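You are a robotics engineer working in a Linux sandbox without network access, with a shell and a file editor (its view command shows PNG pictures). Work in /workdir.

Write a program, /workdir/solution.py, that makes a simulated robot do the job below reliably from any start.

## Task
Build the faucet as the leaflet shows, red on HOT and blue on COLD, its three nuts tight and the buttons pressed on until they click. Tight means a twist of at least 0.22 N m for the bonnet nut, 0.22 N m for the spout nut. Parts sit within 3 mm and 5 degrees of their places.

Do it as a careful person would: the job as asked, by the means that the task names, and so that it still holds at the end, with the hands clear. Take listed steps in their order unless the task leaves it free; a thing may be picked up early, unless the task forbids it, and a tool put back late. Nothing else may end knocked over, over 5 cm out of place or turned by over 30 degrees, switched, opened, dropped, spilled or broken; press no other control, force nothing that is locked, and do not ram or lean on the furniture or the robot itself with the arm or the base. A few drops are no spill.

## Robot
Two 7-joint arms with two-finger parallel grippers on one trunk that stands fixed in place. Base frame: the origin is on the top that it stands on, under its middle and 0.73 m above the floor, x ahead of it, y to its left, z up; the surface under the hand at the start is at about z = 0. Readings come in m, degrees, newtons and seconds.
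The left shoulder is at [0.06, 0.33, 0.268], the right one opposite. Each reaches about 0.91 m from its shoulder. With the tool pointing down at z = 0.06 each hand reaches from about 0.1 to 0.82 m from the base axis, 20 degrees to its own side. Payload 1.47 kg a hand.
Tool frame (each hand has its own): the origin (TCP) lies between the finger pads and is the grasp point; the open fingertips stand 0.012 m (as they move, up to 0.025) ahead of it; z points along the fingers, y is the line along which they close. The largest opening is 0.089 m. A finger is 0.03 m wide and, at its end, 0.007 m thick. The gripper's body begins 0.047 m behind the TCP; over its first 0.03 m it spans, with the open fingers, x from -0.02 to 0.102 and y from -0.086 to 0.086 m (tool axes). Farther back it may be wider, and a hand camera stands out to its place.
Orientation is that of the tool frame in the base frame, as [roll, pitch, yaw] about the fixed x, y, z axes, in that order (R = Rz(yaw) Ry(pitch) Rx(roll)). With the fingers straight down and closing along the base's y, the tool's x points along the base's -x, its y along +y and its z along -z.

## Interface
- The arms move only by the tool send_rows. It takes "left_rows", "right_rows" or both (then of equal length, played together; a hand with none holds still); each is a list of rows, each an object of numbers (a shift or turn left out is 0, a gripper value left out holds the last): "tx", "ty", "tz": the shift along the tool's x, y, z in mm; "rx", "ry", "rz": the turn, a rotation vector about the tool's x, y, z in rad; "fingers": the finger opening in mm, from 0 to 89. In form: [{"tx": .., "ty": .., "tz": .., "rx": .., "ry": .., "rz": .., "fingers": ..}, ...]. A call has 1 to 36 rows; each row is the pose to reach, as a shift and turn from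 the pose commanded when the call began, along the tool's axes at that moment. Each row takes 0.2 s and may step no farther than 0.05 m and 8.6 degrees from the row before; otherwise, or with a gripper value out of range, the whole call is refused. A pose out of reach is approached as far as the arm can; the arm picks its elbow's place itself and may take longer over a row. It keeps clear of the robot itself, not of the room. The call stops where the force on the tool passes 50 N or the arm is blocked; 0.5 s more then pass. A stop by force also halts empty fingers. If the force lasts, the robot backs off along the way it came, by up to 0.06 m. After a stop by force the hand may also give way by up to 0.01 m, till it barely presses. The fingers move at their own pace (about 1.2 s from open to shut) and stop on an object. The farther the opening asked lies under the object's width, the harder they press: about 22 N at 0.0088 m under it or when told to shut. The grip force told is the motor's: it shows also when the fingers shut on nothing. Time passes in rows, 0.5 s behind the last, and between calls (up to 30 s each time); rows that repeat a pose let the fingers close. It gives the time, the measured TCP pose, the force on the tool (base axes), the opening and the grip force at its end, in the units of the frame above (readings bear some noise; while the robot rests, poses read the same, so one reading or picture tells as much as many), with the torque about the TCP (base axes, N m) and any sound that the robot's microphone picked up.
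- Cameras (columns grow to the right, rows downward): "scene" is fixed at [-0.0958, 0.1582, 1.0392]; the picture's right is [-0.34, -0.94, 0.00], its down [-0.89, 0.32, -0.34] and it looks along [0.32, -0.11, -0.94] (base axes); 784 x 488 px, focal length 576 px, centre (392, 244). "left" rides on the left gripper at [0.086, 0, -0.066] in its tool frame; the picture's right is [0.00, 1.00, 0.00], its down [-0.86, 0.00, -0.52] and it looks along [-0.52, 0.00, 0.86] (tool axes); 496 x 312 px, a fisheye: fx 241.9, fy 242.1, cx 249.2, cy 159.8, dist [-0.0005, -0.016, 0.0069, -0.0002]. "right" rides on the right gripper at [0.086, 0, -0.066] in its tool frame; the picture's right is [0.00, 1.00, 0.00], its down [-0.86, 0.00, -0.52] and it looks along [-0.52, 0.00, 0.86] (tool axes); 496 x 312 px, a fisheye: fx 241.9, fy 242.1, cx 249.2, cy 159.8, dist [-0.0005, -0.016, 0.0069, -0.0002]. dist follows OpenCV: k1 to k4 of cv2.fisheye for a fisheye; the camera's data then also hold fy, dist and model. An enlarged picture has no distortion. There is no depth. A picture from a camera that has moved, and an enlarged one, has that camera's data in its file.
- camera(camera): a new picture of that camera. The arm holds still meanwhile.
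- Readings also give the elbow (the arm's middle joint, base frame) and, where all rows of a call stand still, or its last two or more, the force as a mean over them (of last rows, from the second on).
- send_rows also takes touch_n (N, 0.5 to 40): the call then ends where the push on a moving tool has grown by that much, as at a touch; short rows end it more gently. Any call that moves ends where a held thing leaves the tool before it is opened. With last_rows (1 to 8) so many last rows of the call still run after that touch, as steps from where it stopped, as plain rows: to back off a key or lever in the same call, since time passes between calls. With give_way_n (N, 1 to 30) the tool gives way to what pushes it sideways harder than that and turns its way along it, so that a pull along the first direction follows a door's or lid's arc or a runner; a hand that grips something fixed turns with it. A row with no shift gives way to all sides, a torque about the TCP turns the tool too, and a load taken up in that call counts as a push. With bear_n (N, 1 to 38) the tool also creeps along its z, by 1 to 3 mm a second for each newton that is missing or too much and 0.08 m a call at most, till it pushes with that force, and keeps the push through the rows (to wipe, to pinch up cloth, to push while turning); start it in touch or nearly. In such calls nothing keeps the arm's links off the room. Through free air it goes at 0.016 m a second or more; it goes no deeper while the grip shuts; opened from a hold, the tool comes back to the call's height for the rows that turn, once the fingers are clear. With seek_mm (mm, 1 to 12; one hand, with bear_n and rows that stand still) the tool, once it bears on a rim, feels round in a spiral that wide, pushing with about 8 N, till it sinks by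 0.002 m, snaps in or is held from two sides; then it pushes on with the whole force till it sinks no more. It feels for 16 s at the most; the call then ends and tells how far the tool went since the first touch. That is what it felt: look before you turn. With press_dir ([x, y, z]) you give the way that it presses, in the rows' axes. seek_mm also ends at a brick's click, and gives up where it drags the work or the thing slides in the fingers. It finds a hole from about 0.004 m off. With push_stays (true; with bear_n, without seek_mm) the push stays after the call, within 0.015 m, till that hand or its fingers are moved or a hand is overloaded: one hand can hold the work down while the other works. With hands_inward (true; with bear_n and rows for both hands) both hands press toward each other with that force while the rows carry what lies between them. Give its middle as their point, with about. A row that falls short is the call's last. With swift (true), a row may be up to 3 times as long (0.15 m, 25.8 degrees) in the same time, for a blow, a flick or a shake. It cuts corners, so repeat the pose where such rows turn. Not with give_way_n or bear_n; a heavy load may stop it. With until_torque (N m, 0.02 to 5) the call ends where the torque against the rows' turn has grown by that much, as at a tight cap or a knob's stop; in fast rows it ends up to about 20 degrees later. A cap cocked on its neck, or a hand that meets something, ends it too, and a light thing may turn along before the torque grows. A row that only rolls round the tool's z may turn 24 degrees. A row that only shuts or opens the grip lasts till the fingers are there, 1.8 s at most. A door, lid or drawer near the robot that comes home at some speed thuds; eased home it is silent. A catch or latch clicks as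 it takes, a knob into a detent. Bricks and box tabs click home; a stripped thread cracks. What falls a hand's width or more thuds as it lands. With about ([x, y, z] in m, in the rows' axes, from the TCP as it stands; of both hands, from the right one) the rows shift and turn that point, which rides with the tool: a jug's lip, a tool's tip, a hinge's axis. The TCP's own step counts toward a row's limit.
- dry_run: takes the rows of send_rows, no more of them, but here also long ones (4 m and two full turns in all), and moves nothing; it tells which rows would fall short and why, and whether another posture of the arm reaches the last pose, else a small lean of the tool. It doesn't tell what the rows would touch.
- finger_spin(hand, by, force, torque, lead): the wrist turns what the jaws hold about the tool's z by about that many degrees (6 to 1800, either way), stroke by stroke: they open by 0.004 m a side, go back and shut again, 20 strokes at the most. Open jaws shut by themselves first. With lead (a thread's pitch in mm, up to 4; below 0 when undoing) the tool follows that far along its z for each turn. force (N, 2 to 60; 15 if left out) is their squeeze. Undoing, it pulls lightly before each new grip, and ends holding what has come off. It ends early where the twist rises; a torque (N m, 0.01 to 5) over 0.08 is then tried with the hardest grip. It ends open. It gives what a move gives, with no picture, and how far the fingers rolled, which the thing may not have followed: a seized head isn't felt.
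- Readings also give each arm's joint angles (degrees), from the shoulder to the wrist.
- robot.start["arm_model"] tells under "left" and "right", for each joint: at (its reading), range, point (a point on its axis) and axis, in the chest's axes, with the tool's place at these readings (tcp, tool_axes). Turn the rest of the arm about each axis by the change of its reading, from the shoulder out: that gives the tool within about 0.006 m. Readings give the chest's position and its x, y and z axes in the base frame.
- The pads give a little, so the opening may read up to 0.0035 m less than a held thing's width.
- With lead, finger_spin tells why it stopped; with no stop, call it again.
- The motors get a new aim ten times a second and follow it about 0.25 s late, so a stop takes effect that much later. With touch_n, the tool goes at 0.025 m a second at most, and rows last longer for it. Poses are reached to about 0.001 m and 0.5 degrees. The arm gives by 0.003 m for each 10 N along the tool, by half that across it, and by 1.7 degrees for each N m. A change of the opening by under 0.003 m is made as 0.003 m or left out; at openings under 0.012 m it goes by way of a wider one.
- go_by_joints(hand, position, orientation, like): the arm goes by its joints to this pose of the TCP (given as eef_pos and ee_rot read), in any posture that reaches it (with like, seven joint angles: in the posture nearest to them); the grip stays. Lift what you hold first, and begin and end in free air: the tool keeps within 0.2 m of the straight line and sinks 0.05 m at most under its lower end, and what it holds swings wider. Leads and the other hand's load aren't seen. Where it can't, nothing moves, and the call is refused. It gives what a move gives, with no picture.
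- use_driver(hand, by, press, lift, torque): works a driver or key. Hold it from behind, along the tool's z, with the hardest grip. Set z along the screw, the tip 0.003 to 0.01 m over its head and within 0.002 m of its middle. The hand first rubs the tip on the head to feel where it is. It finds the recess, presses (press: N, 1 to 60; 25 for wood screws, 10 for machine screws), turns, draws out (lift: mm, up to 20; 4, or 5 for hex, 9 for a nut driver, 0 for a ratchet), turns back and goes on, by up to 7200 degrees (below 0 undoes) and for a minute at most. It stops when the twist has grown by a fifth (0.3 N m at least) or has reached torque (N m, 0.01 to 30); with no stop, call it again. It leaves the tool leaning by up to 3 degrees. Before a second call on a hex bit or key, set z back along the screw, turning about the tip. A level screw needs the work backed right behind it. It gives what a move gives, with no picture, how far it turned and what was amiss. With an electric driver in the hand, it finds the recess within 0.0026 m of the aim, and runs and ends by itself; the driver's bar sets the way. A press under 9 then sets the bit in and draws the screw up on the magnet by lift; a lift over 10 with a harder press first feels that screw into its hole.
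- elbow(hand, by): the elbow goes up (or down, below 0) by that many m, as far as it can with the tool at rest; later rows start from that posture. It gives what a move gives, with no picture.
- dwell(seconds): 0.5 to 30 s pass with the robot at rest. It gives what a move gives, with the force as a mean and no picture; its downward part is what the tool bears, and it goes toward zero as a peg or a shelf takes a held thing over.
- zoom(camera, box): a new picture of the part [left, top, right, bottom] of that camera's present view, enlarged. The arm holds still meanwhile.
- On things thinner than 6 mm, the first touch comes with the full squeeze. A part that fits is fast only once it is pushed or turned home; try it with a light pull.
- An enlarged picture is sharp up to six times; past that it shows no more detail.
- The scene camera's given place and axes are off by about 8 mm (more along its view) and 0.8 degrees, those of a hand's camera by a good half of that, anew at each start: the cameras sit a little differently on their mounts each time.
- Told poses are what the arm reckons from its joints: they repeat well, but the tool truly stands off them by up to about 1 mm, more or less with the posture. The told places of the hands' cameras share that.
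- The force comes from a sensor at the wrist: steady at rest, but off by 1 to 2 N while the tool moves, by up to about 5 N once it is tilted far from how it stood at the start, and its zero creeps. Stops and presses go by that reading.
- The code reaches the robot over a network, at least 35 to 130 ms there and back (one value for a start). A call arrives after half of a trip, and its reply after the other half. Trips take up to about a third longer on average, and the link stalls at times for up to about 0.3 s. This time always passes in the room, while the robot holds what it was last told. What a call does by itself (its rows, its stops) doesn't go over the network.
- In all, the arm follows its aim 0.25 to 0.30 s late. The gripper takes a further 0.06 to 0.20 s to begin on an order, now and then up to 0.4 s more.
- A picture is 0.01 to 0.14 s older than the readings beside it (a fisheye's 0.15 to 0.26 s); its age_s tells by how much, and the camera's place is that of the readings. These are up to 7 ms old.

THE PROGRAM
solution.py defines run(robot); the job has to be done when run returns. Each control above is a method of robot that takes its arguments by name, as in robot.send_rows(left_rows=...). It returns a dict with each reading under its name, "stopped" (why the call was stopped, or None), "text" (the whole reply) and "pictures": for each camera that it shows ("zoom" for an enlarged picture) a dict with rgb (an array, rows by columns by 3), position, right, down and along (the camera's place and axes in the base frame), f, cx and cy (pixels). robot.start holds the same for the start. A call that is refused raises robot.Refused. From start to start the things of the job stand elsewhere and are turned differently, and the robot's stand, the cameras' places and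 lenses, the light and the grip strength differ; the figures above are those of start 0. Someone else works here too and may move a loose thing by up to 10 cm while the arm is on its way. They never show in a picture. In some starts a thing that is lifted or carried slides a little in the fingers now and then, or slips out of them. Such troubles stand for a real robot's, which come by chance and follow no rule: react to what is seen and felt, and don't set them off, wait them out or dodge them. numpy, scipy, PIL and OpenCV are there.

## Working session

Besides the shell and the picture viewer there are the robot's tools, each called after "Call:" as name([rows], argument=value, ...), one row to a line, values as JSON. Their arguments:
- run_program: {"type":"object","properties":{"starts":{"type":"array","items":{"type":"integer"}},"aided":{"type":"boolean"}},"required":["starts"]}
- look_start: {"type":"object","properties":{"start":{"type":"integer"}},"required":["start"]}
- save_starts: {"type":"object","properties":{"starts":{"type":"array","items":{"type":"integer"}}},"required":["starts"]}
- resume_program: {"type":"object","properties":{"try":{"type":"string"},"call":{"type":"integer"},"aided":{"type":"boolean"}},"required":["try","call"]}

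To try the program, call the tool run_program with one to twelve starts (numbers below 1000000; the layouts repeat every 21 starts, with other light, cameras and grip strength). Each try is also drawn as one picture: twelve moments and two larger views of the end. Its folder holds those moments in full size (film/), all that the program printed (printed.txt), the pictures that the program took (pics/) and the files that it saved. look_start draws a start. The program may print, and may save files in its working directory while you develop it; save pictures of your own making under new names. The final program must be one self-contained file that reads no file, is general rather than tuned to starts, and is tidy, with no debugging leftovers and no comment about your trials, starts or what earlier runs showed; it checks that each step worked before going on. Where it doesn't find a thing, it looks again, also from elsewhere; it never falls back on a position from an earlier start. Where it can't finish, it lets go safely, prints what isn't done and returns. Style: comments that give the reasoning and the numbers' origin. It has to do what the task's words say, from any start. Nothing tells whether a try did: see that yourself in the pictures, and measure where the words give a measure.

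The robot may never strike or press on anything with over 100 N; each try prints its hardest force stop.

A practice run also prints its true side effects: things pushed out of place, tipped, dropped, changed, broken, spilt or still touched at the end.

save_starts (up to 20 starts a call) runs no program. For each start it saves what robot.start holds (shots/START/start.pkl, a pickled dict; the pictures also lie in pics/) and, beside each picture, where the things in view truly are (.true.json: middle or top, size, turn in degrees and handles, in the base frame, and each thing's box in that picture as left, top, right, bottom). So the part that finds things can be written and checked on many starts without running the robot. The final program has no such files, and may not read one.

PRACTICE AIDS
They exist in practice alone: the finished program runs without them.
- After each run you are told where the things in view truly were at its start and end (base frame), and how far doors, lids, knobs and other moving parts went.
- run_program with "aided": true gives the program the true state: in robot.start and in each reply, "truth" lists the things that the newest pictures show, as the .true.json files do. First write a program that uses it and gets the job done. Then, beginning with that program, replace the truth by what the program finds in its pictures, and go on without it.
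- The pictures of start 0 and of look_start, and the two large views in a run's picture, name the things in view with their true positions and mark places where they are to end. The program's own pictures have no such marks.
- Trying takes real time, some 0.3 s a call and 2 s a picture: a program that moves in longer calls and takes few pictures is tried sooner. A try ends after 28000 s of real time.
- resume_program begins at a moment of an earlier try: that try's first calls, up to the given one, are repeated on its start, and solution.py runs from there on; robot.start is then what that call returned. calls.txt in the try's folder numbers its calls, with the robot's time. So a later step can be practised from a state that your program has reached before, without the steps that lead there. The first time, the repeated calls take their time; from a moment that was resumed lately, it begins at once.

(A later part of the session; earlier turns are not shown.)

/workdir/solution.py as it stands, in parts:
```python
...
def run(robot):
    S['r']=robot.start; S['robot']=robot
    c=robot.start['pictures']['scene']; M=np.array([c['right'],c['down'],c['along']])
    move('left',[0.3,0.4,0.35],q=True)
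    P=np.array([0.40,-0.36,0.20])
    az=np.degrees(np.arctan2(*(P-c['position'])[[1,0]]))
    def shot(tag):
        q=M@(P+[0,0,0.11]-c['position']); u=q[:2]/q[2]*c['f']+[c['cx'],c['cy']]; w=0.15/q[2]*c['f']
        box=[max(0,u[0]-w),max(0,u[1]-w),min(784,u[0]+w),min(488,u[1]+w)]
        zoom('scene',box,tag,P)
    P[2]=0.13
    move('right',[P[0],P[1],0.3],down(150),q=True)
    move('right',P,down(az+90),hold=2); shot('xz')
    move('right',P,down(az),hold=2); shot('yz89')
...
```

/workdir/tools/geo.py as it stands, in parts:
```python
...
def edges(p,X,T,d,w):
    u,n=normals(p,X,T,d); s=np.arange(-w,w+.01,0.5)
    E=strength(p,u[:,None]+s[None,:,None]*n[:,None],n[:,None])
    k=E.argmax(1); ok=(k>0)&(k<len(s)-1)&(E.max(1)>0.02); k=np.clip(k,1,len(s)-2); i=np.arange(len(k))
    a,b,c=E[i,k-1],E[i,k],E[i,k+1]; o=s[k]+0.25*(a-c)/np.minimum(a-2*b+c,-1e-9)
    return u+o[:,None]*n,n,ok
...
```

View /workdir/v/a.png

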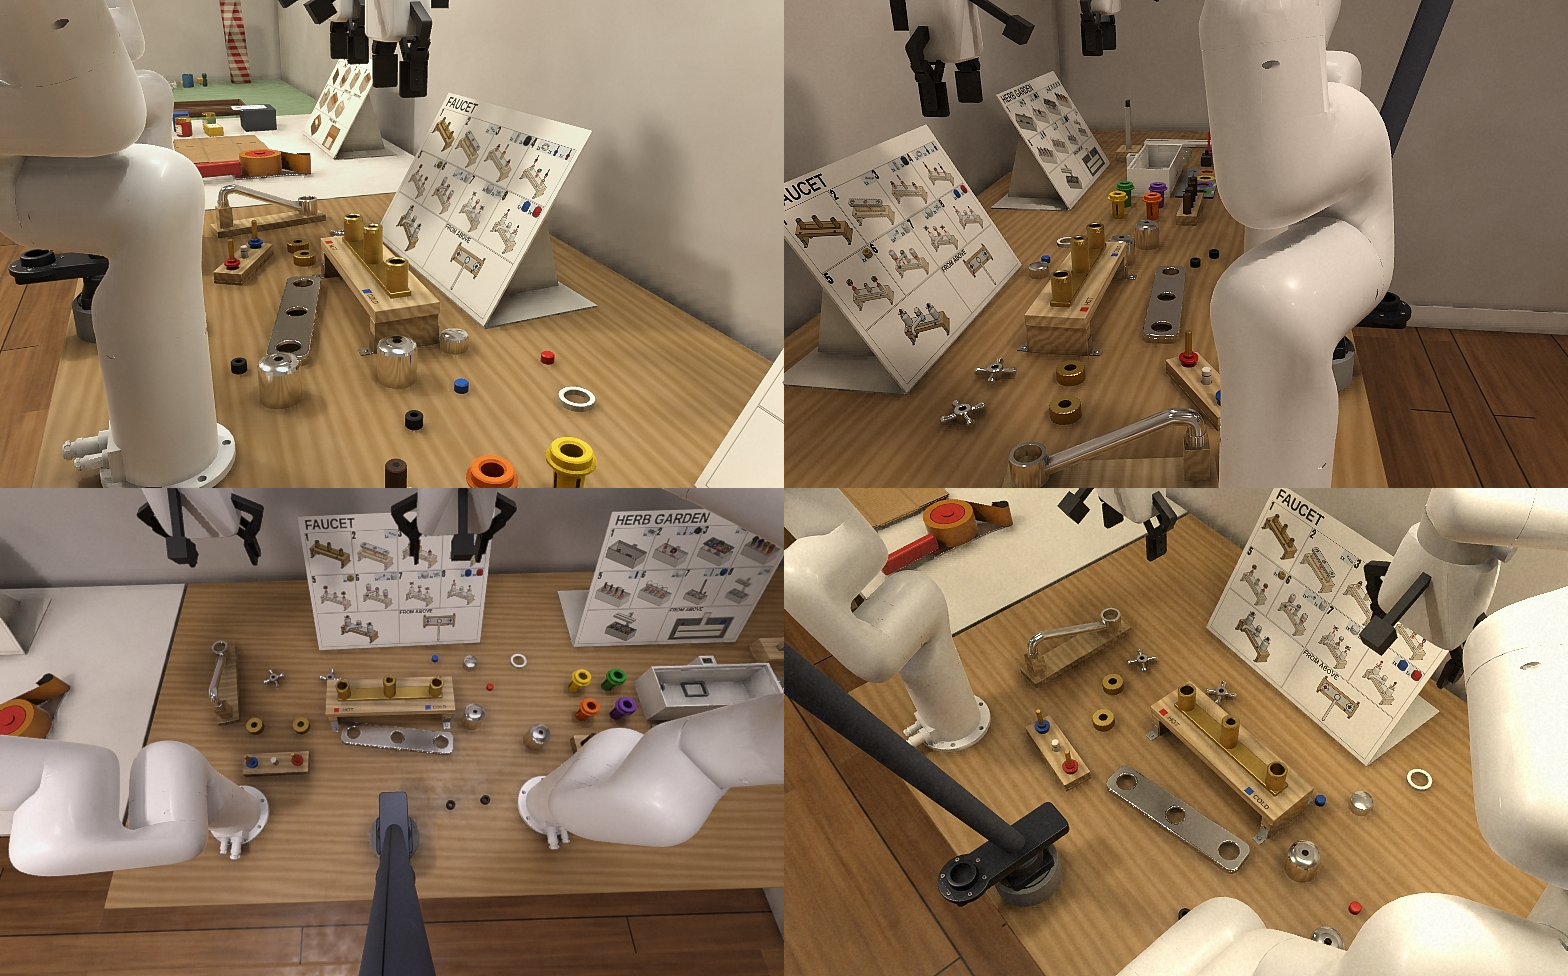

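```bash
cd /workdir
mkdir -p src; cat > src/00_head.py <<'EOF'
"""Builds the two-handle faucet in the order of its leaflet.

Lengths are in mm and angles in degrees, unless a name or comment says otherwise.
"""
from collections import namedtuple

import cv2
import numpy as np
from scipy import ndimage
from scipy.optimize import least_squares
from scipy.spatial.transform import Rotation

UP = np.array([0.0, 0.0, 1.0])


class Trouble(Exception):
    """A step did not work out; the text says what was seen or felt."""


def unit(v):
    return v / np.linalg.norm(v, axis=-1, keepdims=True)


def wrap(angle, period=360.0):
    return (angle + period / 2) % period - period / 2


def heading(angle):
    a = np.radians(angle)
    return np.stack([np.cos(a), np.sin(a), 0 * a], -1)


def bearing(v):
    return np.degrees(np.arctan2(v[..., 1], v[..., 0]))


def flat(v):
    """Horizontal length of a vector."""
    return np.hypot(v[..., 0], v[..., 1])


def at_height(point, z):
    return np.array([point[0], point[1], z], float)


def turn(rotvec):
    return Rotation.from_rotvec(rotvec).as_matrix()


def angle_between(a, b):
    return np.degrees(np.arccos(np.clip(a @ b, -1, 1)))


def frame_around(axis):
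    """Columns: two directions across the axis, then the axis."""
    first = unit(np.cross([0.0, 1.0, 0.0] if abs(axis[1]) < 0.9 else [1.0, 0.0, 0.0], axis))
    return np.column_stack([first, np.cross(axis, first), axis])
EOF
cat > src/10_vision.py <<'EOF'


# ---------------------------------------------------------------- pictures and outline fits

class View:
    """An enlarged (distortion-free) picture, with its camera corrected by the mount's error."""

    def __init__(self, picture, mount):
        u, _, vt = np.linalg.svd([picture["right"], picture["down"], picture["along"]])
        self.told = u @ vt, 1000 * np.array(picture["position"])
        self.rgb = picture["rgb"]
        self.f = picture["f"]
        self.centre = np.array([picture["cx"], picture["cy"]]) - 0.5  # as an array index
        self.remount(mount)

    def remount(self, mount):
        self.axes, self.eye = mounted(self.told, mount)

    def project(self, points):
        q = (points - self.eye) @ self.axes.T
        return q[..., :2] / np.maximum(q[..., 2:], 1.0) * self.f + self.centre

    def ray(self, pixel):
        return unit(np.append((pixel - self.centre) / self.f, 1.0) @ self.axes)

    def on_plane(self, pixel, z):
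        ray = self.ray(np.asarray(pixel))
        return self.eye + ray * (z - self.eye[2]) / ray[2]

    def px_per_mm(self, point):
        return self.f / ((point - self.eye) @ self.axes[2])

    def inside(self, pixels, border=2):
        size = np.array(self.rgb.shape[1::-1])
        return np.all((pixels >= border) & (pixels < size - 1 - border), axis=-1)

    def trace(self, points, tangents):
        """Pixels of outline points, and the outline's normal at each."""
        pixels = self.project(points)
        along = unit(self.project(points + 0.1 * tangents) - pixels + 1e-12)
        return pixels, np.stack([along[..., 1], -along[..., 0]], -1)

    def colours(self, points):
        return sample(self.rgb, self.project(points)).astype(float)


def mounted(told, mount):
    """Camera axes and place; mount is a shift and a rotation vector in the camera's axes."""
    axes, eye = told
    return turn(mount[3:]).T @ axes, eye + mount[:3] @ axes


def sample(image, pixels):
    grid = np.float32(pixels).reshape(-1, pixels.shape[-2] if pixels.ndim > 1 else 1, 2)
    values = cv2.remap(image, grid, None, cv2.INTER_LINEAR, borderMode=cv2.BORDER_REPLICATE)
    return values.reshape(pixels.shape[:-1] + image.shape[2:])


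def gradients(rgb, blur):
    """Gradients of log colour, so that an edge counts alike in shade and in glare."""
    image = cv2.GaussianBlur(np.log(np.float32(rgb) + 20), (0, 0), blur)
    return cv2.Sobel(image, -1, 1, 0) / 8, cv2.Sobel(image, -1, 0, 1) / 8


def edge_field(gx, gy, floor):
    """Cosine and sine of twice the edge direction, fading out below the floor's contrast.

    Summed along an outline this gives near 1 for true edges and near 0 for clutter, whichever
    side is brighter. That matters for chrome, whose look changes with every viewpoint."""
    xx, yy, xy = (gx * gx).sum(-1), (gy * gy).sum(-1), (gx * gy).sum(-1)
    return np.stack([xx - yy, 2 * xy], -1) / (xx + yy + floor ** 2)[..., None]


def doubled(normals):
    x, y = normals[..., 0], normals[..., 1]
    return np.stack([x * x - y * y, 2 * x * y], -1)


class Shape:
    """A turned part: its half section as (radius, height over the foot), and the corners of
    that section that show as sharp rims."""

    GRID = 10  # cells per mm of the section's raster

    def __init__(self, section, rims):
        self.section = np.array(section, float)
        self.rims = self.section[list(rims)]
        self.radius, self.height = self.section.max(0)
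        self.bottom = self.section[:, 1].min()
        cells = np.int32((self.section - [0, self.bottom]) * self.GRID)
        self.solid = np.zeros(cells.max(0)[::-1] + 1, np.uint8)
        cv2.fillPoly(self.solid, [cells], 1)
        # The section runs over the top outward, so a falling upright stretch is an outer wall.
        self.walls = [(a[0], b[1], a[1]) for a, b in zip(self.section, self.section[1:])
                      if a[0] == b[0] and a[1] - b[1] > 4]

    def outline(self, foot, axis, eye):
        """Points and tangents of the rims and wall silhouettes that show from the eye."""
        frame = frame_around(axis)
        eye = (eye - foot) @ frame
        points, tangents = [], []
        for radius, z in self.rims:
            angles = np.linspace(0, 360, int(np.clip(5 * radius, 32, 80)), endpoint=False)
            points.append(radius * heading(angles) + z * UP)
            tangents.append(heading(angles + 90))
        for radius, low, high in self.walls:
            if flat(eye) > 2 * radius:
                heights = np.linspace(low + 1, high - 1, int(min(high - low, 20)))[:, None]
                for side in (-1, 1):
                    angle = bearing(eye) + side * np.degrees(np.arccos(radius / flat(eye)))
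                    points.append((radius + 0.01) * heading(angle) + heights * UP)
                    tangents.append(0 * heights + UP)
        points, tangents = np.vstack(points), np.vstack(tangents)
        steps = np.r_[np.arange(0.5, 4, 0.3), np.arange(4, 70, 1.0)]
        sight = points[:, None] + steps[:, None] * unit(eye - points)[:, None]
        cells = [(sight[..., 2] - self.bottom) * self.GRID, flat(sight) * self.GRID + 1.5]
        seen = ~ndimage.map_coordinates(self.solid, cells, order=0).any(1)
        return foot + points[seen] @ frame.T, tangents[seen] @ frame.T


Fit = namedtuple("Fit", "foot axis score")


def best_shift(view, points, tangents, reach):
    """The shift in pixels, up to reach mm, that lays an outline best on the picture's edges."""
    scale = min(1.0, 2.5 / view.px_per_mm(points.mean(0)))  # 0.4 mm cells forgive perspective
    small = cv2.resize(view.rgb, None, fx=scale, fy=scale, interpolation=cv2.INTER_AREA)
    field = edge_field(*gradients(small, 0.8), 0.03)
    pixels, normals = view.trace(points, tangents)
    cells = np.round((pixels + 0.5) * scale - 0.5).astype(int)
    span = int(reach * view.px_per_mm(points.mean(0)) * scale) + 1
    field = np.pad(field, ((2 * span, 2 * span), (2 * span, 2 * span), (0, 0)))
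    total = np.zeros((2 * span + 1, 2 * span + 1), np.float32)
    for (x, y), wanted in zip(cells + span, np.float32(doubled(normals))):
        patch = field[max(y, 0):y + 2 * span + 1, max(x, 0):x + 2 * span + 1]
        if patch.shape[:2] == total.shape:
            total += patch @ wanted
    row, column = np.unravel_index(total.argmax(), total.shape)
    return (np.array([column, row]) - span) / scale, total.max() / len(points)


def nearest_edges(gx, gy, pixels, normals, window):
    """Offsets along the normals to the strongest nearby edges, and whether there are any."""
    offsets = np.arange(-window, window + 0.1, 0.5)
    line = pixels[:, None] + offsets[:, None] * normals[:, None]
    nx, ny = normals[:, None, :1], normals[:, None, 1:]
    strength = np.linalg.norm(sample(gx, line) * nx + sample(gy, line) * ny, axis=-1)
    peak = np.zeros(strength.shape, bool)
    peak[:, 1:-1] = (strength[:, 1:-1] > strength[:, :-2]) & (strength[:, 1:-1] >= strength[:, 2:])
    merit = peak * np.minimum(strength, 0.05) * np.exp(-(offsets / window) ** 2)
    best = np.clip(merit.argmax(1), 1, len(offsets) - 2)
    before, top, after = (strength[np.arange(len(best)), best + k] for k in (-1, 0, 1))
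    vertex = 0.25 * (before - after) / np.minimum(before - 2 * top + after, -1e-9)
    return offsets[best] + np.clip(vertex, -0.25, 0.25), merit.max(1) > 0.008


def fit_outline(view, shape, foot, axis=UP, reach=8.0, sigma=(20, 20, 0.3), tilts=(), hidden=None):
    """Fits a shape to a picture, starting within reach of the given foot.

    sigma is how far the foot may be off in x, y and z; tilts are the directions about which the
    part may be tipped; hidden tells which points something else covers."""
    def visible(foot, axis):
        points, tangents = shape.outline(foot, axis, view.eye)
        keep = ~hidden(points) if hidden else np.ones(len(points), bool)
        return points[keep], tangents[keep]

    expected, sigma = np.array(foot, float), np.array(sigma, float)
    foot = expected
    for span in (reach, min(reach, 2.0)):
        points, tangents = visible(foot, axis)
        middle = points.mean(0)
        ray = view.ray(view.project(middle) + best_shift(view, points, tangents, span)[0])
        # Of all places along that ray, take the one that the sigmas favour.
        weighted = ray / sigma ** 2
        foot = foot + view.eye + ray * ((middle - view.eye) @ weighted) / (ray @ weighted) - middle
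    gx, gy = gradients(view.rgb, 1.1)
    scale = view.px_per_mm(foot)
    for window in (0.7, 0.55, 0.4, 0.3, 0.25):
        points, tangents = visible(foot, axis)
        pixels, normals = view.trace(points, tangents)
        window = max(2.0, round(window * scale))
        offsets, found = nearest_edges(gx, gy, pixels, normals, window)
        found &= view.inside(pixels)
        middle = points.mean(0)
        motions = list(np.eye(3)) + [np.cross(t, points - middle) / 57.3 for t in tilts]
        jacobian = np.column_stack([((view.project(points + 0.1 * m) - pixels) * normals).sum(1) * 10
                                    for m in motions])
        # Edge errors hang together along a rim, so each point counts as good to only 1.5 px.
        prior = np.r_[1.5 / sigma, [1.5 / 20] * len(tilts)]
        pull = np.r_[expected - foot, np.zeros(len(tilts))]
        step = np.zeros(len(prior))
        for _ in range(4):
            weight = found / (1 + ((offsets - jacobian @ step) / (0.35 * window)) ** 2)
            step = np.linalg.solve(jacobian.T * weight @ jacobian + np.diag(prior ** 2),
                                   jacobian.T @ (weight * offsets) + prior ** 2 * pull)
        tip = turn(np.radians(step[3:] @ np.reshape(tilts, (-1, 3))))
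        foot, axis = middle + tip @ (foot - middle) + step[:3], tip @ axis
    pixels, normals = view.trace(*visible(foot, axis))
    agreement = (sample(edge_field(gx, gy, 0.015), pixels) * doubled(normals)).sum(1)
    return Fit(foot, axis, float(np.mean(agreement * view.inside(pixels))))
EOF
cat > src/20_kit.py <<'EOF'


# ---------------------------------------------------------------- the kit

# All sections were measured by fitting circles to enlarged pictures from several sides. The posts'
# heights count from their tops.
SIDE_POST = Shape([(10.25, -20), (10.25, -1.45), (11.55, 0), (13.75, 0), (15, -1.4), (15, -20)],
                  (1, 2, 3, 4))
CENTRE_POST = Shape([(6.72, -20), (6.72, -1.65), (8.2, 0), (12.5, 0), (14.05, -1.8), (14.05, -20)],
                    (1, 2, 3, 4))
POST_SPACING = 102.0
POST_TOP = {"hot": 109.2, "centre": 125.0, "cold": 109.2}

PLATE_HOLE = Shape([(14.6, 10), (14.6, 13.2), (15.4, 14), (26, 14), (26, 10)], (1, 2))
PLATE_END_HOLE = Shape([(15.5, 10), (15.5, 13.2), (16.3, 14), (26, 14), (26, 10)], (1, 2))
DIVERTER = Shape([(0, 34), (5.2, 34), (6.2, 32.9), (6.2, 0), (0, 0)], (1, 2))
SEAL = Shape([(4.4, 0), (4.4, 13.4), (4.8, 14), (8.7, 14), (9.5, 12.8), (9.5, 0)], (2, 3, 4, 5))
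RING = Shape([(14.35, 0), (14.35, 7.2), (15.1, 8), (19.3, 8), (20, 7.2), (20, 0)], range(6))
CARTRIDGE = Shape([(0, 64), (3.3, 64), (4, 62.5), (4, 31), (6.6, 31), (7.5, 30), (7.5, 25.5),
                   (12.3, 25.5), (13, 24.7), (13, 20), (9.7, 20), (9.7, 0), (0, 0)], (1, 4, 5, 7, 8, 9))
BONNET_NUT = Shape([(15, 0), (15, 13), (8.1, 13), (8.1, 17), (18.4, 17), (19, 16), (19, 0)], (2, 3, 5, 6))
SHROUD = Shape([(5.2, 48), (5.2, 50), (14, 48.6), (22.3, 45.8), (24, 43), (24, 0), (22, 0)], (1, 3, 5))
SPOUT_HUB = Shape([(14.5, 0), (14.5, 30.2), (15.2, 31), (18.6, 31), (19.4, 29.8), (19.4, 0)], (1, 2, 3, 4, 5))
SPOUT_NUT = Shape([(0, 22), (10, 21.3), (17.2, 19.7), (18.4, 18), (18.4, 0), (0, 0)], (2, 3, 4))
HANDLE_HUB = Shape([(4.6, 0), (4.6, 15.4), (4.9, 16), (9.3, 16), (10.5, 14.4), (10.5, 0)], (2, 3, 4))
BUTTON = Shape([(0, 12), (7, 12), (8.5, 9.8), (8.5, 0), (0, 0)], (1, 2, 3))

# shape; width between the jaws; height of the fingertips over the foot; radius it takes up
Kind = namedtuple("Kind", "shape width grip extent")
KINDS = {
    "plate": Kind(PLATE_HOLE, 54, 2.5, 27),
    "diverter": Kind(DIVERTER, 12.4, 22, 6.5),
    "seal": Kind(SEAL, 19, 7, 9.5),
    "ring": Kind(RING, 40, 2, 20),
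    "cartridge": Kind(CARTRIDGE, 8, 38, 13),
    "bonnet nut": Kind(BONNET_NUT, 38.5, 3, 19.5),
    "shroud": Kind(SHROUD, 48, 20, 24),
    "spout": Kind(SPOUT_HUB, 39, 4, 19.5),
    "spout nut": Kind(SPOUT_NUT, 37.5, 3, 19),
    "handle": Kind(HANDLE_HUB, 42, 2.5, 28),
    "button": Kind(BUTTON, 17, 3, 8.5),
}


class Part:
    def __init__(self, kind, side=None):
        self.kind, self.side = kind, side
        self.name = kind if side is None else side + " " + kind
        self.shape, self.width, self.grip, self.extent = KINDS[kind]
        self.foot = None  # middle of its underside, or None while its place is unknown
        self.axis = UP
        self.yaw = 0.0
        self.fitted = False
EOF
cat > src/30_room.py <<'EOF'


# ---------------------------------------------------------------- the hand and the room around it

class Pose(namedtuple("Pose", "tcp yaw lean")):
    """A downward tool: yaw is the bearing of its camera side, and lean raises that side."""

    @property
    def axes(self):
        return Rotation.from_euler("ZXY", [self.yaw, 180, self.lean], degrees=True).as_matrix()

    def moved(self, shift):
        return self._replace(tcp=self.tcp + shift)

    def at_height(self, z):
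        return self._replace(tcp=at_height(self.tcp, z))


CAMERA_PLACE = np.array([86.0, 0.0, -66.0])
CAMERA_AXES = np.array([[0, 1, 0], [-0.8567, 0, -0.5158], [-0.5158, 0, 0.8567]])


def fingertip(gap):
    """How far the tips stand ahead of the TCP: they swing on 55 mm links, from 12 mm when open."""
    return np.sqrt(55.0 ** 2 - (gap / 2 - 8.9) ** 2) - 30.0


def box_points(xs, ys, zs, spacing=12.0):
    """Points on the twelve edges of a box."""
    ticks = [np.linspace(a, b, int(abs(b - a) / spacing) + 2) for a, b in (xs, ys, zs)]
    grid = np.stack(np.meshgrid(*ticks), -1).reshape(-1, 3)
    ends = sum(np.isclose(grid[:, k], t[0]) * 1 + np.isclose(grid[:, k], t[-1]) for k, t in enumerate(ticks))
    return grid[ends >= 2]


def hand_points(gap):
    """The gripper's outline in tool axes, as measured in side views of it."""
    tip, half = fingertip(gap), gap / 2
    link = min(half + 52, 87)
    finger = np.vstack([box_points((-15, 15), (half, half + 7), (tip - 10, tip), 8),
                        box_points((-15, 15), (half, half + 13), (tip - 40, tip - 11)),
                        box_points((-14, 14), (half + 19, half + 19), (tip - 42, tip - 42)),
                        box_points((-8, 8), ((half + link) / 2 + 12, link), (tip - 85, tip - 62))])
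    wrist = [radius * heading(np.arange(0, 360, 20.0)) - depth * UP
             for radius, depth in ((42, 150), (52, 170), (48, 220), (48, 290))]
    return np.vstack([finger, finger * [1, -1, 1], *wrist,
                      box_points((-27, 27), (-50, 50), (-100, -45), 18),
                      box_points((-57, -35), (-20, 20), (-125, -80), 18),
                      box_points((72, 107), (-18, 18), (-105, -60), 18)])


def prism(centre, top, radius=0.0, yaw=0.0, length=0.0, width=0.0):
    """Something that stands on the table: a box in plan, rounded off by the radius."""
    return [centre[0], centre[1], top, radius, *heading(yaw)[:2], length / 2, width / 2]


def plan_distances(points, prisms):
    x, y, _, radius, cos, sin, along, across = np.transpose(prisms)
    dx, dy = points[..., :1] - x, points[..., 1:2] - y
    u, v = abs(dx * cos + dy * sin) - along, abs(dy * cos - dx * sin) - across
    return np.hypot(np.maximum(u, 0), np.maximum(v, 0)) + np.minimum(np.maximum(u, v), 0) - radius


def clearance(points, prisms):
    """The least distance of the points from the prisms; below zero they are inside one."""
    above = points[..., 2:] - np.transpose(prisms)[2]
    return np.maximum(plan_distances(points, prisms), above).min()


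def rise_needed(points, prisms, margin):
    """How far the points must go up to pass over the prisms."""
    over = plan_distances(points, prisms) < margin
    return np.where(over, np.transpose(prisms)[2] + margin - points[..., 2:], -np.inf).max()
EOF
cat > src/40_arm.py <<'EOF'


# ---------------------------------------------------------------- one arm

# The trunk between the arms: a foot with a bracket at 120 mm, and a mast that leans back from it.
TRUNK = [prism((0, 0), 60, 50), prism((0, 0), 130, 8, 0, 110, 50), prism((-10, 0), 900, 28)]
COLUMN_RADIUS = 54.0  # an arm's base column, and the narrow side of its shoulder


class Arm:
    def __init__(self, robot, name):
        self.robot, self.name = robot, name
        self.side = 1 if name == "left" else -1
        self.shoulder = np.array([60.0, 330.0 * self.side, 268.0])
        self.other_shoulder = self.shoulder * [1, -1, 1]
        self.columns = TRUNK + [prism(s, top, radius) for s in (self.shoulder, self.other_shoulder)
                                for top, radius in ((900, COLUMN_RADIUS), (12, 64))]
        lens = robot.start["pictures"][name]
        self.lens = lens["f"], np.array([lens["cx"], lens["cy"]]), np.array(lens["rgb"].shape[1::-1])
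        self.mount = np.zeros(6)
        self.load = np.zeros((0, 3))  # points of what it carries, in tool axes
        self.parked = False
        self.read(robot.start)
        self.aim = self.tcp, self.axes
        self.opening = self.gap
        self.pose = self.measured()

    def read(self, reply):
        self.reply = reply
        self.tcp = 1000 * np.array(reply[self.name + "_eef_pos"])
        self.axes = Rotation.from_euler("xyz", reply[self.name + "_ee_rot"], degrees=True).as_matrix()
        self.gap = 1000 * reply[self.name + "_finger_gap"]
        self.force = np.array(reply[self.name + "_contact_force"])
        self.joints = np.array(reply[self.name + "_joint angles"])

    def measured(self):
        yaw = bearing(self.axes[:, 1]) + 90
        lean = np.degrees(np.arctan2(self.axes[:, 2] @ heading(yaw), -self.axes[2, 2]))
        return Pose(self.tcp, yaw, lean)

    def wrist_turn(self, pose):
        """About the last joint's angle: zero with the camera facing away from the shoulder."""
        return wrap(pose.yaw - bearing(pose.tcp - 247 * pose.axes[:, 2] - self.shoulder))

    def strain(self, pose):
        """Below zero where the arm is at ease in the pose, and above zero out of its reach.

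        From the arm's model: the wrist joint lies 247 mm behind the TCP and 76 mm aside, and the
        elbow folds it to between 140 and 648 mm from the shoulder."""
        along = pose.axes[:, 2]
        flange = pose.tcp - 247 * along - self.shoulder
        out = heading(bearing(flange))
        span = np.linalg.norm(flange - 76 * unit(out - along * (out @ along)))
        return max(145 - span, span - 635, 190 - flat(flange), abs(self.wrist_turn(pose)) - 162)

    # ---- moves

    def rows(self, poses):
        tcp, axes = self.aim
        rows = []
        for pose in poses:
            step = np.r_[(pose.tcp - tcp) @ axes, Rotation.from_matrix(axes.T @ pose.axes).as_rotvec()]
            rows.append(dict(zip(("tx", "ty", "tz", "rx", "ry", "rz"), map(float, step))))
        return rows

    def send(self, poses, fingers=None, **options):
        """Plays poses as rows; gives the reason if the robot stopped short."""
        for first in range(0, len(poses), 36):
            chunk = poses[first:first + 36]
            rows = self.rows(chunk)
            if fingers is not None:
                self.opening = float(np.clip(fingers, 0, 89))
                for row in rows:
                    row["fingers"] = self.opening
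            self.read(self.robot.send_rows(**{self.name + "_rows": rows}, **options))
            self.parked = False
            goal = chunk[-1]
            if self.reply["stopped"] or options.keys() - {"touch_n"} or np.linalg.norm(goal.tcp - self.tcp) > 4:
                self.resume()
                return self.reply["stopped"]
            # Rows count from the commanded pose, which the readings scatter around by 0.3 mm; a
            # quarter of each difference keeps the record of it from drifting.
            error = Rotation.from_matrix(goal.axes.T @ self.axes).as_rotvec()
            self.aim = goal.tcp + (self.tcp - goal.tcp) / 4, goal.axes @ turn(error / 4)
            self.pose = goal
        return None

    def resume(self):
        """After a move whose end the robot chose, goes on from where the tool is."""
        self.aim = self.tcp, self.axes
        self.pose = self.measured()

    def between(self, start, end, step=40.0, around=False):
        """Poses from start to end; around swings about the shoulder instead of going straight."""
        a, b = start.tcp - self.shoulder, end.tcp - self.shoulder
        swing = wrap(bearing(b) - bearing(a))
        spin = wrap(end.yaw - start.yaw)
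        if around:  # turn the way that keeps the last joint inside its range
            spin += 360 * round((swing + self.wrist_turn(end) - self.wrist_turn(start) - spin) / 360)
        length = np.linalg.norm(b - a)
        if around:
            length = np.hypot(length, np.radians(swing) * max(flat(a), flat(b)) / 2)
        count = int(np.ceil(max(length / step, np.hypot(spin, end.lean - start.lean) / 7.5, 1)))
        poses = []
        for t in np.arange(1, count + 1) / count:
            tcp = a + t * (b - a)
            if around:
                radius = flat(a) + t * (flat(b) - flat(a))
                tcp = radius * heading(bearing(a) + t * swing) + tcp[2] * UP
            poses.append(Pose(self.shoulder + tcp, start.yaw + t * spin,
                              start.lean + t * (end.lean - start.lean)))
        return poses

    def line(self, end, step=25.0, rest=0, **options):
        return self.send(self.between(self.pose, end, step) + [end] * rest, **options)

    def fingers(self, opening):
        self.send([self.pose] * 2, fingers=opening)

    def body(self, pose, gap=None):
        points = np.vstack([hand_points(self.gap if gap is None else gap), self.load])
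        return pose.tcp + points @ pose.axes.T

    def gate(self, pose):
        """The nearest pose from which the hand may turn freely, with a clear way to it."""
        for distance in range(0, 241, 30):
            options = []
            for angle in range(-120, 121, 20):
                gate = pose.moved(distance * heading(angle))
                room = plan_distances(gate.tcp, self.columns).min()
                if room > 135 and self.strain(Pose(gate.tcp, bearing(gate.tcp - self.shoulder), 0)) < 0:
                    leg = self.between(pose, gate, 20)
                    if max(map(self.strain, leg)) <= max(self.strain(pose), 0):
                        options.append((min(clearance(self.body(p), self.columns) for p in leg), angle))
            if options and max(options)[0] >= min(clearance(self.body(pose), self.columns), 12) - 1:
                return pose.moved(distance * heading(max(options)[1]))
        return pose

    def route(self, goal, obstacles, margin=20.0, floor=0.0):
        """Up, across just high enough to clear everything by the margin, and down to the goal."""
        start = self.pose
        height = max(min(start.tcp[2], goal.tcp[2]), floor)
        for _ in range(3):
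            first, last = start.at_height(max(height, start.tcp[2])), goal.at_height(max(height, goal.tcp[2]))
            if np.linalg.norm(last.tcp - first.tcp) < 30 and abs(wrap(last.yaw - first.yaw)) < 10:
                stops = [first, first, last, last]
            else:
                stops = [first, self.gate(first), self.gate(last), last]
            legs = list(zip(stops, stops[1:], (False, True, False)))
            level = [p.at_height(0) for a, b, around in legs for p in self.between(a, b, 20, around)]
            needed = max(rise_needed(self.body(p), obstacles, margin) for p in level)
            if needed <= height:
                break
            height = needed + 1
        legs = [(start, first, False)] + legs + [(last, goal, False)]
        return [p for a, b, around in legs if a.yaw != b.yaw or np.linalg.norm(a.tcp - b.tcp) > 0.5 or b is goal
                for p in self.between(a, b, 40, around)]

    def can_follow(self, poses):
        keep = np.unique(np.linspace(0, len(poses) - 1, min(len(poses), 36)).round().astype(int))
        reply = self.robot.dry_run(**{self.name + "_rows": self.rows([poses[k] for k in keep])})
        return "every row is in reach" in reply["text"]

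    # ---- pictures

    def camera(self):
        return mounted((CAMERA_AXES @ self.axes.T, self.tcp + self.axes @ CAMERA_PLACE), self.mount)

    def zoom(self, point, radius):
        """An enlarged picture of the ball of that radius around a point."""
        focal, centre, size = self.lens
        axes, eye = self.camera()
        q = axes @ (point - eye)
        # The fisheye is equidistant to within a pixel or two.
        middle = centre + focal * np.arctan2(flat(q), q[2]) * q[:2] / max(flat(q), 1e-6)
        half = max(focal * np.arctan(radius / np.linalg.norm(q)), 36)  # smaller boxes gain nothing
        middle = np.clip(middle, 20, size - 20)
        box = np.r_[np.maximum(middle - half, 0), np.minimum(middle + half, size)]
        reply = self.robot.zoom(camera=self.name, box=[int(v) for v in box])
        return View(reply["pictures"]["zoom"], self.mount)
EOF
```

```text
(no output)
```

```bash
cd /workdir; cat > src/50_job.py <<'EOF'


# ---------------------------------------------------------------- handling

class Job:
    def __init__(self, robot):
        self.robot = robot
        self.left, self.right = self.arms = Arm(robot, "left"), Arm(robot, "right")
        self.parts = [Part(kind) for kind in ("plate", "diverter", "ring", "spout", "spout nut")]
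        self.parts += [Part(kind, side) for kind in ("seal", "cartridge", "bonnet nut", "shroud", "handle", "button")
                       for side in ("hot", "cold")]
        self.posts = {}  # by hand and name: each arm has its own small errors
        self.middle, self.front = None, None
        self.fixtures = {}

    def part(self, kind, side=None):
        return next(p for p in self.parts if p.kind == kind and p.side == side)

    def obstacles(self, without=None):
        ahead = -heading(self.front)
        prisms = [prism((0, 0), 0, 2000), prism(self.middle, 62, 0, self.front, 90, 290),
                  prism(self.middle, 78, 0, self.front, 54, 258), *self.fixtures.values()]
        for name, top in POST_TOP.items():
            prisms.append(prism(self.post(self.right, name), top, 15))
        for k in range(8):
            prisms.append(prism(self.middle + (150 + 20 * k) * ahead, 35 * (k + 1), 0, self.front, 20, 420))
        for part in self.parts:
            if part.foot is None or part is without:
                continue
            top = part.foot[2] + part.shape.height
            if part.kind == "plate":
                prisms.append(prism(part.foot, top, 0, part.yaw, 258, 54))
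            elif part.kind == "spout":
                prisms.append(prism(part.foot, top, part.extent))
                for out in range(30, 181, 20):
                    prisms.append(prism(part.foot + out * heading(part.yaw), part.foot[2] + min(35 + 0.38 * out, 84), 12))
            else:
                prisms.append(prism(part.foot, top, part.extent))
        return prisms

    def post(self, arm, name):
        return self.posts[arm.name][name]

    def park(self, arm):
        """Swings an arm outward, which turns the narrow side of its shoulder to the work."""
        if not arm.parked:
            out = 60.0 * arm.side
            goal = Pose(at_height(arm.shoulder + 410 * heading(out), 380), out - 90 * arm.side, 0)
            self.check(arm.send(arm.route(goal, self.obstacles(), 40, floor=380)))
            arm.parked = True

    def check(self, stopped):
        if stopped:
            raise Trouble(stopped)

    def go(self, arm, goal, without=None, **options):
        self.park(self.left if arm is self.right else self.right)
        self.check(arm.send(arm.route(goal, self.obstacles(without)) + [goal], **options))

    def calibrate(self, arm):
        """Finds the camera's mounting error and the posts, from views of the posts all round."""
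        main = self.front + 90 * arm.side
        shots = [("centre", main + 80 * arm.side, 50, ["centre"]),
                 ("centre", main + 80 * arm.side, 150, ["hot", "cold"]),
                 ("centre", main - 70 * arm.side, 50, ["centre"]),
                 ("centre", main, 50, ["centre"]), ("hot", main, 50, ["hot"]), ("cold", main, 50, ["cold"])]
        names, sights = list(POST_TOP), []
        for over, yaw, height, targets in shots:
            self.go(arm, Pose(at_height(self.post(arm, over), POST_TOP["centre"] + height), yaw, 0))
            for name in targets:
                view = arm.zoom(self.post(arm, name), 27)
                fit = fit_outline(view, CENTRE_POST if name == "centre" else SIDE_POST, self.post(arm, name),
                                  reach=12, sigma=(20, 20, 6))
                log("cal", name, fit)
                if fit.score > 0.45:
                    sights.append((names.index(name), view.told, view.axes @ (fit.foot - view.eye)))

        def errors(x):
            out = [x[:3] / 25, x[3:6] / 0.04]  # the told 5 mm and 0.008 rad, against 0.2 mm a sight
            for k, told, seen in sights:
                axes, eye = mounted(told, x[:6])
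                miss = axes @ (at_height(x[6 + 2 * k:], POST_TOP[names[k]]) - eye) - seen
                out.append(miss - 0.6 * unit(seen) * (miss @ unit(seen)))  # depth is the weaker measure
            return np.concatenate(out)

        start = np.concatenate([arm.mount] + [self.post(arm, name)[:2] for name in names])
        result = least_squares(errors, start, x_scale=[1, 1, 1, 0.005, 0.005, 0.005] + [1] * 6)
        arm.mount = result.x[:6]
        self.posts[arm.name] = {name: at_height(result.x[6 + 2 * k:], POST_TOP[name]) for k, name in enumerate(names)}
        self.middle = self.post(arm, "centre")
        self.front = bearing(self.post(arm, "hot") - self.post(arm, "cold")) + 90
        log("mount", arm.name, arm.mount * [1, 1, 1, 1000, 1000, 1000], self.posts[arm.name], "rms", np.std(result.fun[6:]))

    def grasp_pose(self, part, yaw, lean):
        """The tool on the part, with the lower corner of the fingertips at the grip's height or above."""
        pose = Pose(part.foot, yaw, lean)
        tips = max(part.grip, 1.5 + 15 * abs(np.sin(np.radians(lean))))
        return pose.moved(tips * UP - fingertip(part.width) * pose.axes[:, 2])

    def plan_grasp(self, part):
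        prisms = self.obstacles(part)[1:]
        yaws = {"plate": part.yaw + np.array([0, 180]), "spout": part.yaw + np.array([180]),
                "handle": part.yaw + np.arange(45, 360, 90)}.get(part.kind, np.arange(0, 360, 15.0))
        hand = hand_points(part.width + 14)
        options = []
        for arm in self.arms:
            for lean in (0, 8, -8, 16, -16, 24, -24):
                for yaw in yaws:
                    pose = self.grasp_pose(part, yaw, lean)
                    hover = pose.moved(HOVER * UP)
                    strain = max(arm.strain(pose), arm.strain(hover))
                    if strain > 0:
                        continue
                    points = pose.tcp + hand @ pose.axes.T
                    room = min(clearance(points, prisms), clearance(points, arm.columns) - 4)
                    top = part.foot + part.shape.height * UP
                    eye = hover.tcp + hover.axes @ CAMERA_PLACE
                    sight = clearance(top + np.linspace(0.1, 1, 12)[:, None] * (eye - top), prisms + arm.columns)
                    if room > 2:
                        cost = (1.5 * abs(lean) + 3 * max(0, 12 - room) + 2 * np.clip(part.shape.radius - sight, 0, 20)
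                                + 0.3 * max(0, strain + 30) + 0.03 * abs(arm.wrist_turn(pose))
                                + 0.02 * flat(pose.tcp - arm.shoulder) + 4 * arm.parked)
                        options.append((cost, room, arm, pose))
        for cost, room, arm, pose in sorted(options, key=lambda o: o[0])[:12]:
            self.park(self.left if arm is self.right else self.right)
            ok = arm.can_follow(arm.route(pose.moved(HOVER * UP), self.obstacles()) + [pose])
            log("plan", part.name, arm.name, pose, "cost", cost, "room", room, ok)
            if ok:
                return arm, pose
        raise Trouble("no hand can get at it")

    def look_closely(self, arm, part):
        view = arm.zoom(part.foot + part.shape.height / 2 * UP, max(part.extent, part.shape.height / 3) + 12)
        fit = fit_outline(view, part.shape, part.foot, reach=12, sigma=(20, 20, 0.5))
        log("look", part.name, fit, "off", fit.foot - part.foot)
        if fit.score < 0.3:
            raise Trouble("not seen")
        part.foot = fit.foot
        return view

    def pick(self, part):
        arm, pose = self.plan_grasp(part)
        self.go(arm, pose.moved(HOVER * UP), fingers=part.width + 14)
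        self.look_closely(arm, part)
        pose = self.grasp_pose(part, pose.yaw, pose.lean)
        self.check(arm.line(pose.moved((part.shape.height - part.grip + 8) * UP)))
        self.check(arm.line(pose, 4, touch_n=8))
        log("at grasp", arm.tcp - pose.tcp, arm.force)
        arm.fingers(part.width - 9)
        log("gripped", part.name, arm.gap, arm.reply[arm.name + "_finger_force"], arm.force, arm.tcp - pose.tcp)
        part.held = (part.foot - arm.tcp) @ arm.axes * [1, 0, 1], UP @ arm.axes
        part.held_yaw = part.yaw - arm.pose.yaw if part.kind not in ("plate", "handle") else round((part.yaw - arm.pose.yaw) / 45) * 45
        self.check(arm.line(pose.moved(30 * UP), 5))
        log("lifted", arm.gap, arm.force)
        part.foot = None
        foot, axis = part.held
        arm.load = np.vstack([foot + part.extent * heading(np.arange(0, 360, 30.0)) @ frame_around(axis).T]
                             + ([foot + box_points((-129, 129), (-27, 27), (0, 0), 20)] if part.kind == "plate" else [])
                             + ([foot + box_points((-190, 0), (-12, 12), (-15, -15), 20)] if part.kind == "spout" else []))
        return arm

    def look_in_hand(self, arm, part):
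        foot, axis = arm.tcp + arm.axes @ part.held[0], arm.axes @ part.held[1]
        view = arm.zoom(foot + part.shape.height / 2 * axis, max(part.shape.radius, part.shape.height / 2) + 8)

        def hidden(points):
            local = (points - arm.tcp) @ arm.axes
            at_edge = local + ((15 - local[:, :1]) / (86 - local[:, :1])).clip(0) * (CAMERA_PLACE - local)
            return (abs(local[:, 1]) > arm.gap / 2 + 1.5) & (at_edge[:, 2] < fingertip(arm.gap) + 1)

        fit = fit_outline(view, part.shape, foot, axis, reach=6, sigma=(3, 1, 3), tilts=[arm.axes[:, 1]], hidden=hidden)
        held = (fit.foot - arm.tcp) @ arm.axes, fit.axis @ arm.axes
        log("in hand", part.name, "score", fit.score, "shift", held[0] - part.held[0], "tilt", angle_between(held[1], part.held[1]), held)
        if fit.score > 0.3:
            part.held = held
        return view

    def holding_at(self, part, foot, yaw):
        """The pose that stands the held part upright with its foot there."""
        offset, axis = part.held
        pose = Pose(foot, yaw, np.degrees(np.arctan2(axis[0], -axis[2])))
        return pose.moved(-pose.axes @ offset)

    def plan_place(self, arm, part, foot):
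        period = {"plate": 180, "spout": 360, "handle": 90, "cartridge": 45}.get(part.kind)
        main = self.front + 90 * arm.side
        if period:
            yaws = self.front + 90 * (part.kind == "plate") - part.held_yaw + np.arange(0, 360, period)
        else:
            yaws = main + np.arange(0, 360, 15)
        prisms = self.obstacles()

        def cost(yaw):
            pose = self.holding_at(part, foot, yaw)
            room = clearance(pose.tcp + hand_points(part.width + 8)[-260:] @ pose.axes.T, prisms)
            return abs(wrap(yaw - main)) + 50 * max(0, arm.strain(pose) + 5) + 20 * max(0, 10 - room)

        return min(yaws, key=cost)

    def lower(self, arm, part, post, entry, seat, touch=6):
        """Brings the held part's foot over a post and down from the entry's height to the seat's."""
        place = self.post(arm, post)
        yaw = self.plan_place(arm, part, at_height(place, seat))
        self.go(arm, self.holding_at(part, at_height(place, max(entry, POST_TOP["centre"] * (part.kind == "plate")) + 21), yaw))
        self.look_in_hand(arm, part)
        self.check(arm.line(self.holding_at(part, at_height(place, entry + 4), yaw), 6, rest=1))
        goal = self.holding_at(part, at_height(place, seat), yaw)
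        stopped = arm.line(goal, 1.5, touch_n=touch)
        log("lowered", part.name, "foot", arm.tcp + arm.axes @ part.held[0] - at_height(place, 0), "force", arm.force, "stop", stopped, sounds(arm.reply))

    def release(self, arm, part, post):
        foot = arm.tcp + arm.axes @ part.held[0]
        arm.fingers(part.width + 8)
        log("released", arm.gap, sounds(arm.reply))
        arm.load = np.zeros((0, 3))
        part.foot, part.fitted, part.yaw = at_height(self.post(arm, post), foot[2]), True, self.front + 90 * (part.kind == "plate")
        self.check(arm.line(arm.pose.at_height(max(arm.pose.tcp[2] + 50, 190))))
        view = arm.zoom(part.foot + part.shape.height * 0.7 * UP, 32)
        best = max((fit_outline(view, part.shape, part.foot - d * UP, reach=1.5, sigma=(0.5, 0.5, 4)) for d in (0, 4, 8, 12, 16, 20)), key=lambda f: f.score)
        log("after", part.name, best.score, best.foot - at_height(self.post(arm, post), 0))
        log_truth(self.robot, part)


HOVER = 65.0
EOF
cat > src/dev.py <<'EOF'


import pickle, os, time
np.set_printoptions(precision=2, suppress=True, linewidth=200)
DEV = dict(calls=0, truth=None)
def fmt(a):
    if isinstance(a, (float, np.floating)): return "%.2f" % a
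    if isinstance(a, tuple): return "(" + " ".join(fmt(x) for x in a) + ")"
    if isinstance(a, dict): return " ".join(k + "=" + fmt(x) for k, x in a.items())
    return str(a)
def log(*a): print("[%d]" % DEV["calls"], *[fmt(x) for x in a])
def sounds(r):
    known = ("clock", "left", "right", "chest")
    return [l for l in r["text"].split("\n") if not l.startswith(known)]
TRUE_NAME = {"plate": "cover plate", "diverter": "spray diverter", "ring": "bearing ring", "spout": "swivel spout", "seal": "valve seal", "shroud": "valve shroud", "handle": "cross handle"}
def log_truth(robot, part):
    n = TRUE_NAME.get(part.kind, part.name if part.kind in ("cartridge", "button") else part.kind)
    for t in DEV["truth"] or []:
        if t["name"] == n: log("   TRUE", n, t["centre"], t["foot_top_z"], "yaw", t["yaw"], "tilt", t["tilt"])
class Counting:
    def __init__(self, robot): self.r = robot; self.start = robot.start; self.Refused = robot.Refused
    def __getattr__(self, name):
        def call(**kw):
            out = getattr(self.r, name)(**kw); DEV["calls"] += 1
            if out.get("truth"): DEV["truth"] = out["truth"]
            return out
        return call
def save_state(job, tag):
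    st = dict(parts=[p.__dict__ for p in job.parts], job={k: v for k, v in job.__dict__.items() if k not in ("robot", "left", "right", "arms", "parts")},
              arms=[(a.mount, a.parked) for a in job.arms], calls=DEV["calls"])
    pickle.dump(st, open("state_%d.pkl" % DEV["calls"], "wb")); log("STATE", tag)
def load_state(job, path):
    st = pickle.load(open(path, "rb"))
    for p, d in zip(job.parts, st["parts"]): p.__dict__.update({k: v for k, v in d.items() if k not in ("shape", "width", "grip", "extent")})
    job.__dict__.update(st["job"]); DEV["calls"] = st["calls"]
    for a, (m, parked) in zip(job.arms, st["arms"]): a.mount, a.parked = m, parked
EOF
cat > src/dev_run.py <<'EOF'


def run(robot):
    robot = Counting(robot)
    job = Job(robot)
    truth = list(robot.start["truth"])
    for part in job.parts:
        n = TRUE_NAME.get(part.kind, part.name if part.kind in ("cartridge", "button") else part.kind)
        t = next((t for t in truth if t["name"] == n), None)
        if t:
            truth.remove(t)
            part.foot = at_height(1000 * np.array(t["centre"]), 1000 * t["foot_top_z"][0]); part.yaw = t["yaw"]
    job.part("spout nut").foot = np.array([461., -264, 0])
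    s = job.part("spout"); s.yaw -= 90; s.foot = s.foot - 83 * heading(s.yaw)
    job.middle, job.front = np.array([359., -50, 125]), 180.
    for h in ("left", "right"): job.posts[h] = {n: np.array([359., y, POST_TOP[n]]) for n, y in (("hot", 52), ("centre", -50), ("cold", -152))}
    d = job.part("diverter"); job.fixtures["holder"] = prism(d.foot, 24, 0, d.yaw, 150, 50)
    job.calibrate(job.left); job.calibrate(job.right)
    save_state(job, "calibrated")
    p = job.part("plate"); arm = job.pick(p); job.lower(arm, p, "centre", 125, 55); job.release(arm, p, "centre")
    save_state(job, "plate")
    p = job.part("diverter"); arm = job.pick(p); job.lower(arm, p, "centre", 125, 125 - 20); job.release(arm, p, "centre")
    save_state(job, "diverter")
    for side in ("hot", "cold"):
        p = job.part("seal", side); arm = job.pick(p); job.lower(arm, p, side, 109, 109 - 6); job.release(arm, p, side)
    save_state(job, "seals")
    p = job.part("ring"); arm = job.pick(p); job.lower(arm, p, "centre", 132, 65); job.release(arm, p, "centre")
    save_state(job, "ring")
    for side in ("hot", "cold"):
        p = job.part("cartridge", side); arm = job.pick(p); job.lower(arm, p, side, 109, 109 - 26); job.release(arm, p, side)
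    save_state(job, "cartridges")
EOF
cat > tools/build.sh <<'EOF'
#!/bin/bash
# build.sh [dev run file]  (no argument: final program)
cd /workdir
if [ -n "$1" ]; then cat src/[0-8]*.py src/dev.py src/$1.py > solution.py; else cat src/[0-9]*.py | python3 tools/strip_log.py > solution.py; fi
python3 -c "import ast;ast.parse(open('solution.py').read())"
EOF
chmod +x tools/build.sh; tools/build.sh dev_run
cat > tools/t1.py <<'EOF'
import sys,pickle,time; sys.path.insert(0,'/workdir')
from solution import *
x=np.load('v/x2.npy')
for e in pickle.load(open('runs/005_start0/log.pkl','rb'))[:6]:
    k=int(e['tag'][4]); t=time.time()
    f=fit_outline(View(e['pic'],np.zeros(6)),CENTRE_POST if k==1 else SIDE_POST,x[3*k:3*k+3]*1000+[5,-4,2],reach=12,sigma=(20,20,6)); print(fmt(f),time.time()-t)
sh=dict(seal=SEAL,shroud=SHROUD,button=BUTTON,ring=RING,cap=SPOUT_NUT,plate=PLATE_END_HOLE,platec=PLATE_HOLE,cart=CARTRIDGE,div=DIVERTER,nut=BONNET_NUT,handle=HANDLE_HUB,hub=SPOUT_HUB)
L=pickle.load(open('runs/006_start0/log.pkl','rb'))
for n in sh:
  print(n,end=' ')
  for e in L:
    if e['tag']!=n: continue
    d=(x[11:17] if e['h']=='left' else x[17:23])*[1000,1000,1000,1,1,1]
    z=dict(cart=5,div=5,hub=14).get(n,0)-(1.4 if e['h']=='right' else 0)
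    f=fit_outline(View(e['pic'],d),sh[n],at_height(np.array(e['P'])*1000+[3,-3,0],z),reach=12,sigma=(20,20,0.5)); print(f.foot.round(1),'%.2f'%f.score,end=' ')
  print()
EOF
python3 tools/t1.py
```

```text
([362.34 -51.44 122.14] [0. 0. 1.] 0.88) 0.04609084129333496
([362.11 -51.32 122.39] [0. 0. 1.] 0.93) 0.041394948959350586
([362.74  50.79 105.84] [0. 0. 1.] 0.90) 0.048282623291015625
([ 361.87 -153.82  105.69] [0. 0. 1.] 0.94) 0.04534125328063965
([361.4  -52.72 122.65] [0. 0. 1.] 0.90) 0.04182124137878418
([361.18 -52.84 122.66] [0. 0. 1.] 0.94) 0.04497647285461426
seal [ 246.2 -347.4   -1.1] 0.73 [ 246.  -346.5   -0.9] 0.84 [ 246.3 -346.4   -1.4] 0.94 
shroud [ 332.3 -382.4   -1.3] 0.92 [ 332.3 -382.7   -2.2] 0.85 [ 331.3 -383.    -2.1] 0.88 [ 331.  -381.9   -1.7] 0.81 
button [ 389.7 -374.4   -2. ] 0.92 [ 387.3 -374.6   -1.5] 0.35 [ 388.8 -374.7   -1.7] 0.87 [ 388.6 -374.    -1.8] 0.95 [ 388.9 -373.6   -1.8] 0.83 [ 389.4 -372.9   -1.8] 0.98 
ring [ 520.7 -259.6   -2.1] 0.92 [ 520.  -259.6   -1.4] 0.92 [ 520.7 -259.1   -2. ] 0.92 
cap [ 450.2 -263.3   -1.5] 0.51 [ 452.5 -262.9   -1.6] 0.31 [ 461.7 -265.5   -1.2] 0.21 [ 462.6 -272.6   -1.3] 0.14 
plate [ 230.1 -184.5   -0.5] 0.92 [ 229.5 -184.2   -1.5] 0.92 [ 229.4 -184.4   -1.4] 0.92 
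platec [233.2 -83.3  -1.1] 0.89 [232.4 -83.   -1.5] 0.90 [232.5 -82.9  -1.5] 0.89 
cart [173.9 143.9   4.9] 0.81 [174.  143.7   5.1] 0.86 [173.4 143.6   4.5] 0.77 
div [175.9 193.8   5.4] 0.79 [176.1 193.5   5.2] 0.83 [176.  193.8   5.2] 0.80 
nut [314.2 174.    0.2] 0.75 [314.7 173.9  -0.2] 0.81 [315.  174.2   0.5] 0.79 
handle [381.6 272.2  -0.1] 0.65 [382.2 272.1  -0. ] 0.65 [382.2 272.4   0.2] 0.71 [382.1 272.2   0.4] 0.77 [382.3 272.    0. ] 0.79 [382.  272.    0.1] 0.68 
hub [474.8 365.6  14.7] 0.80 [475.1 365.7  14.6] 0.78 [475.1 365.9  14.7] 0.75 
```

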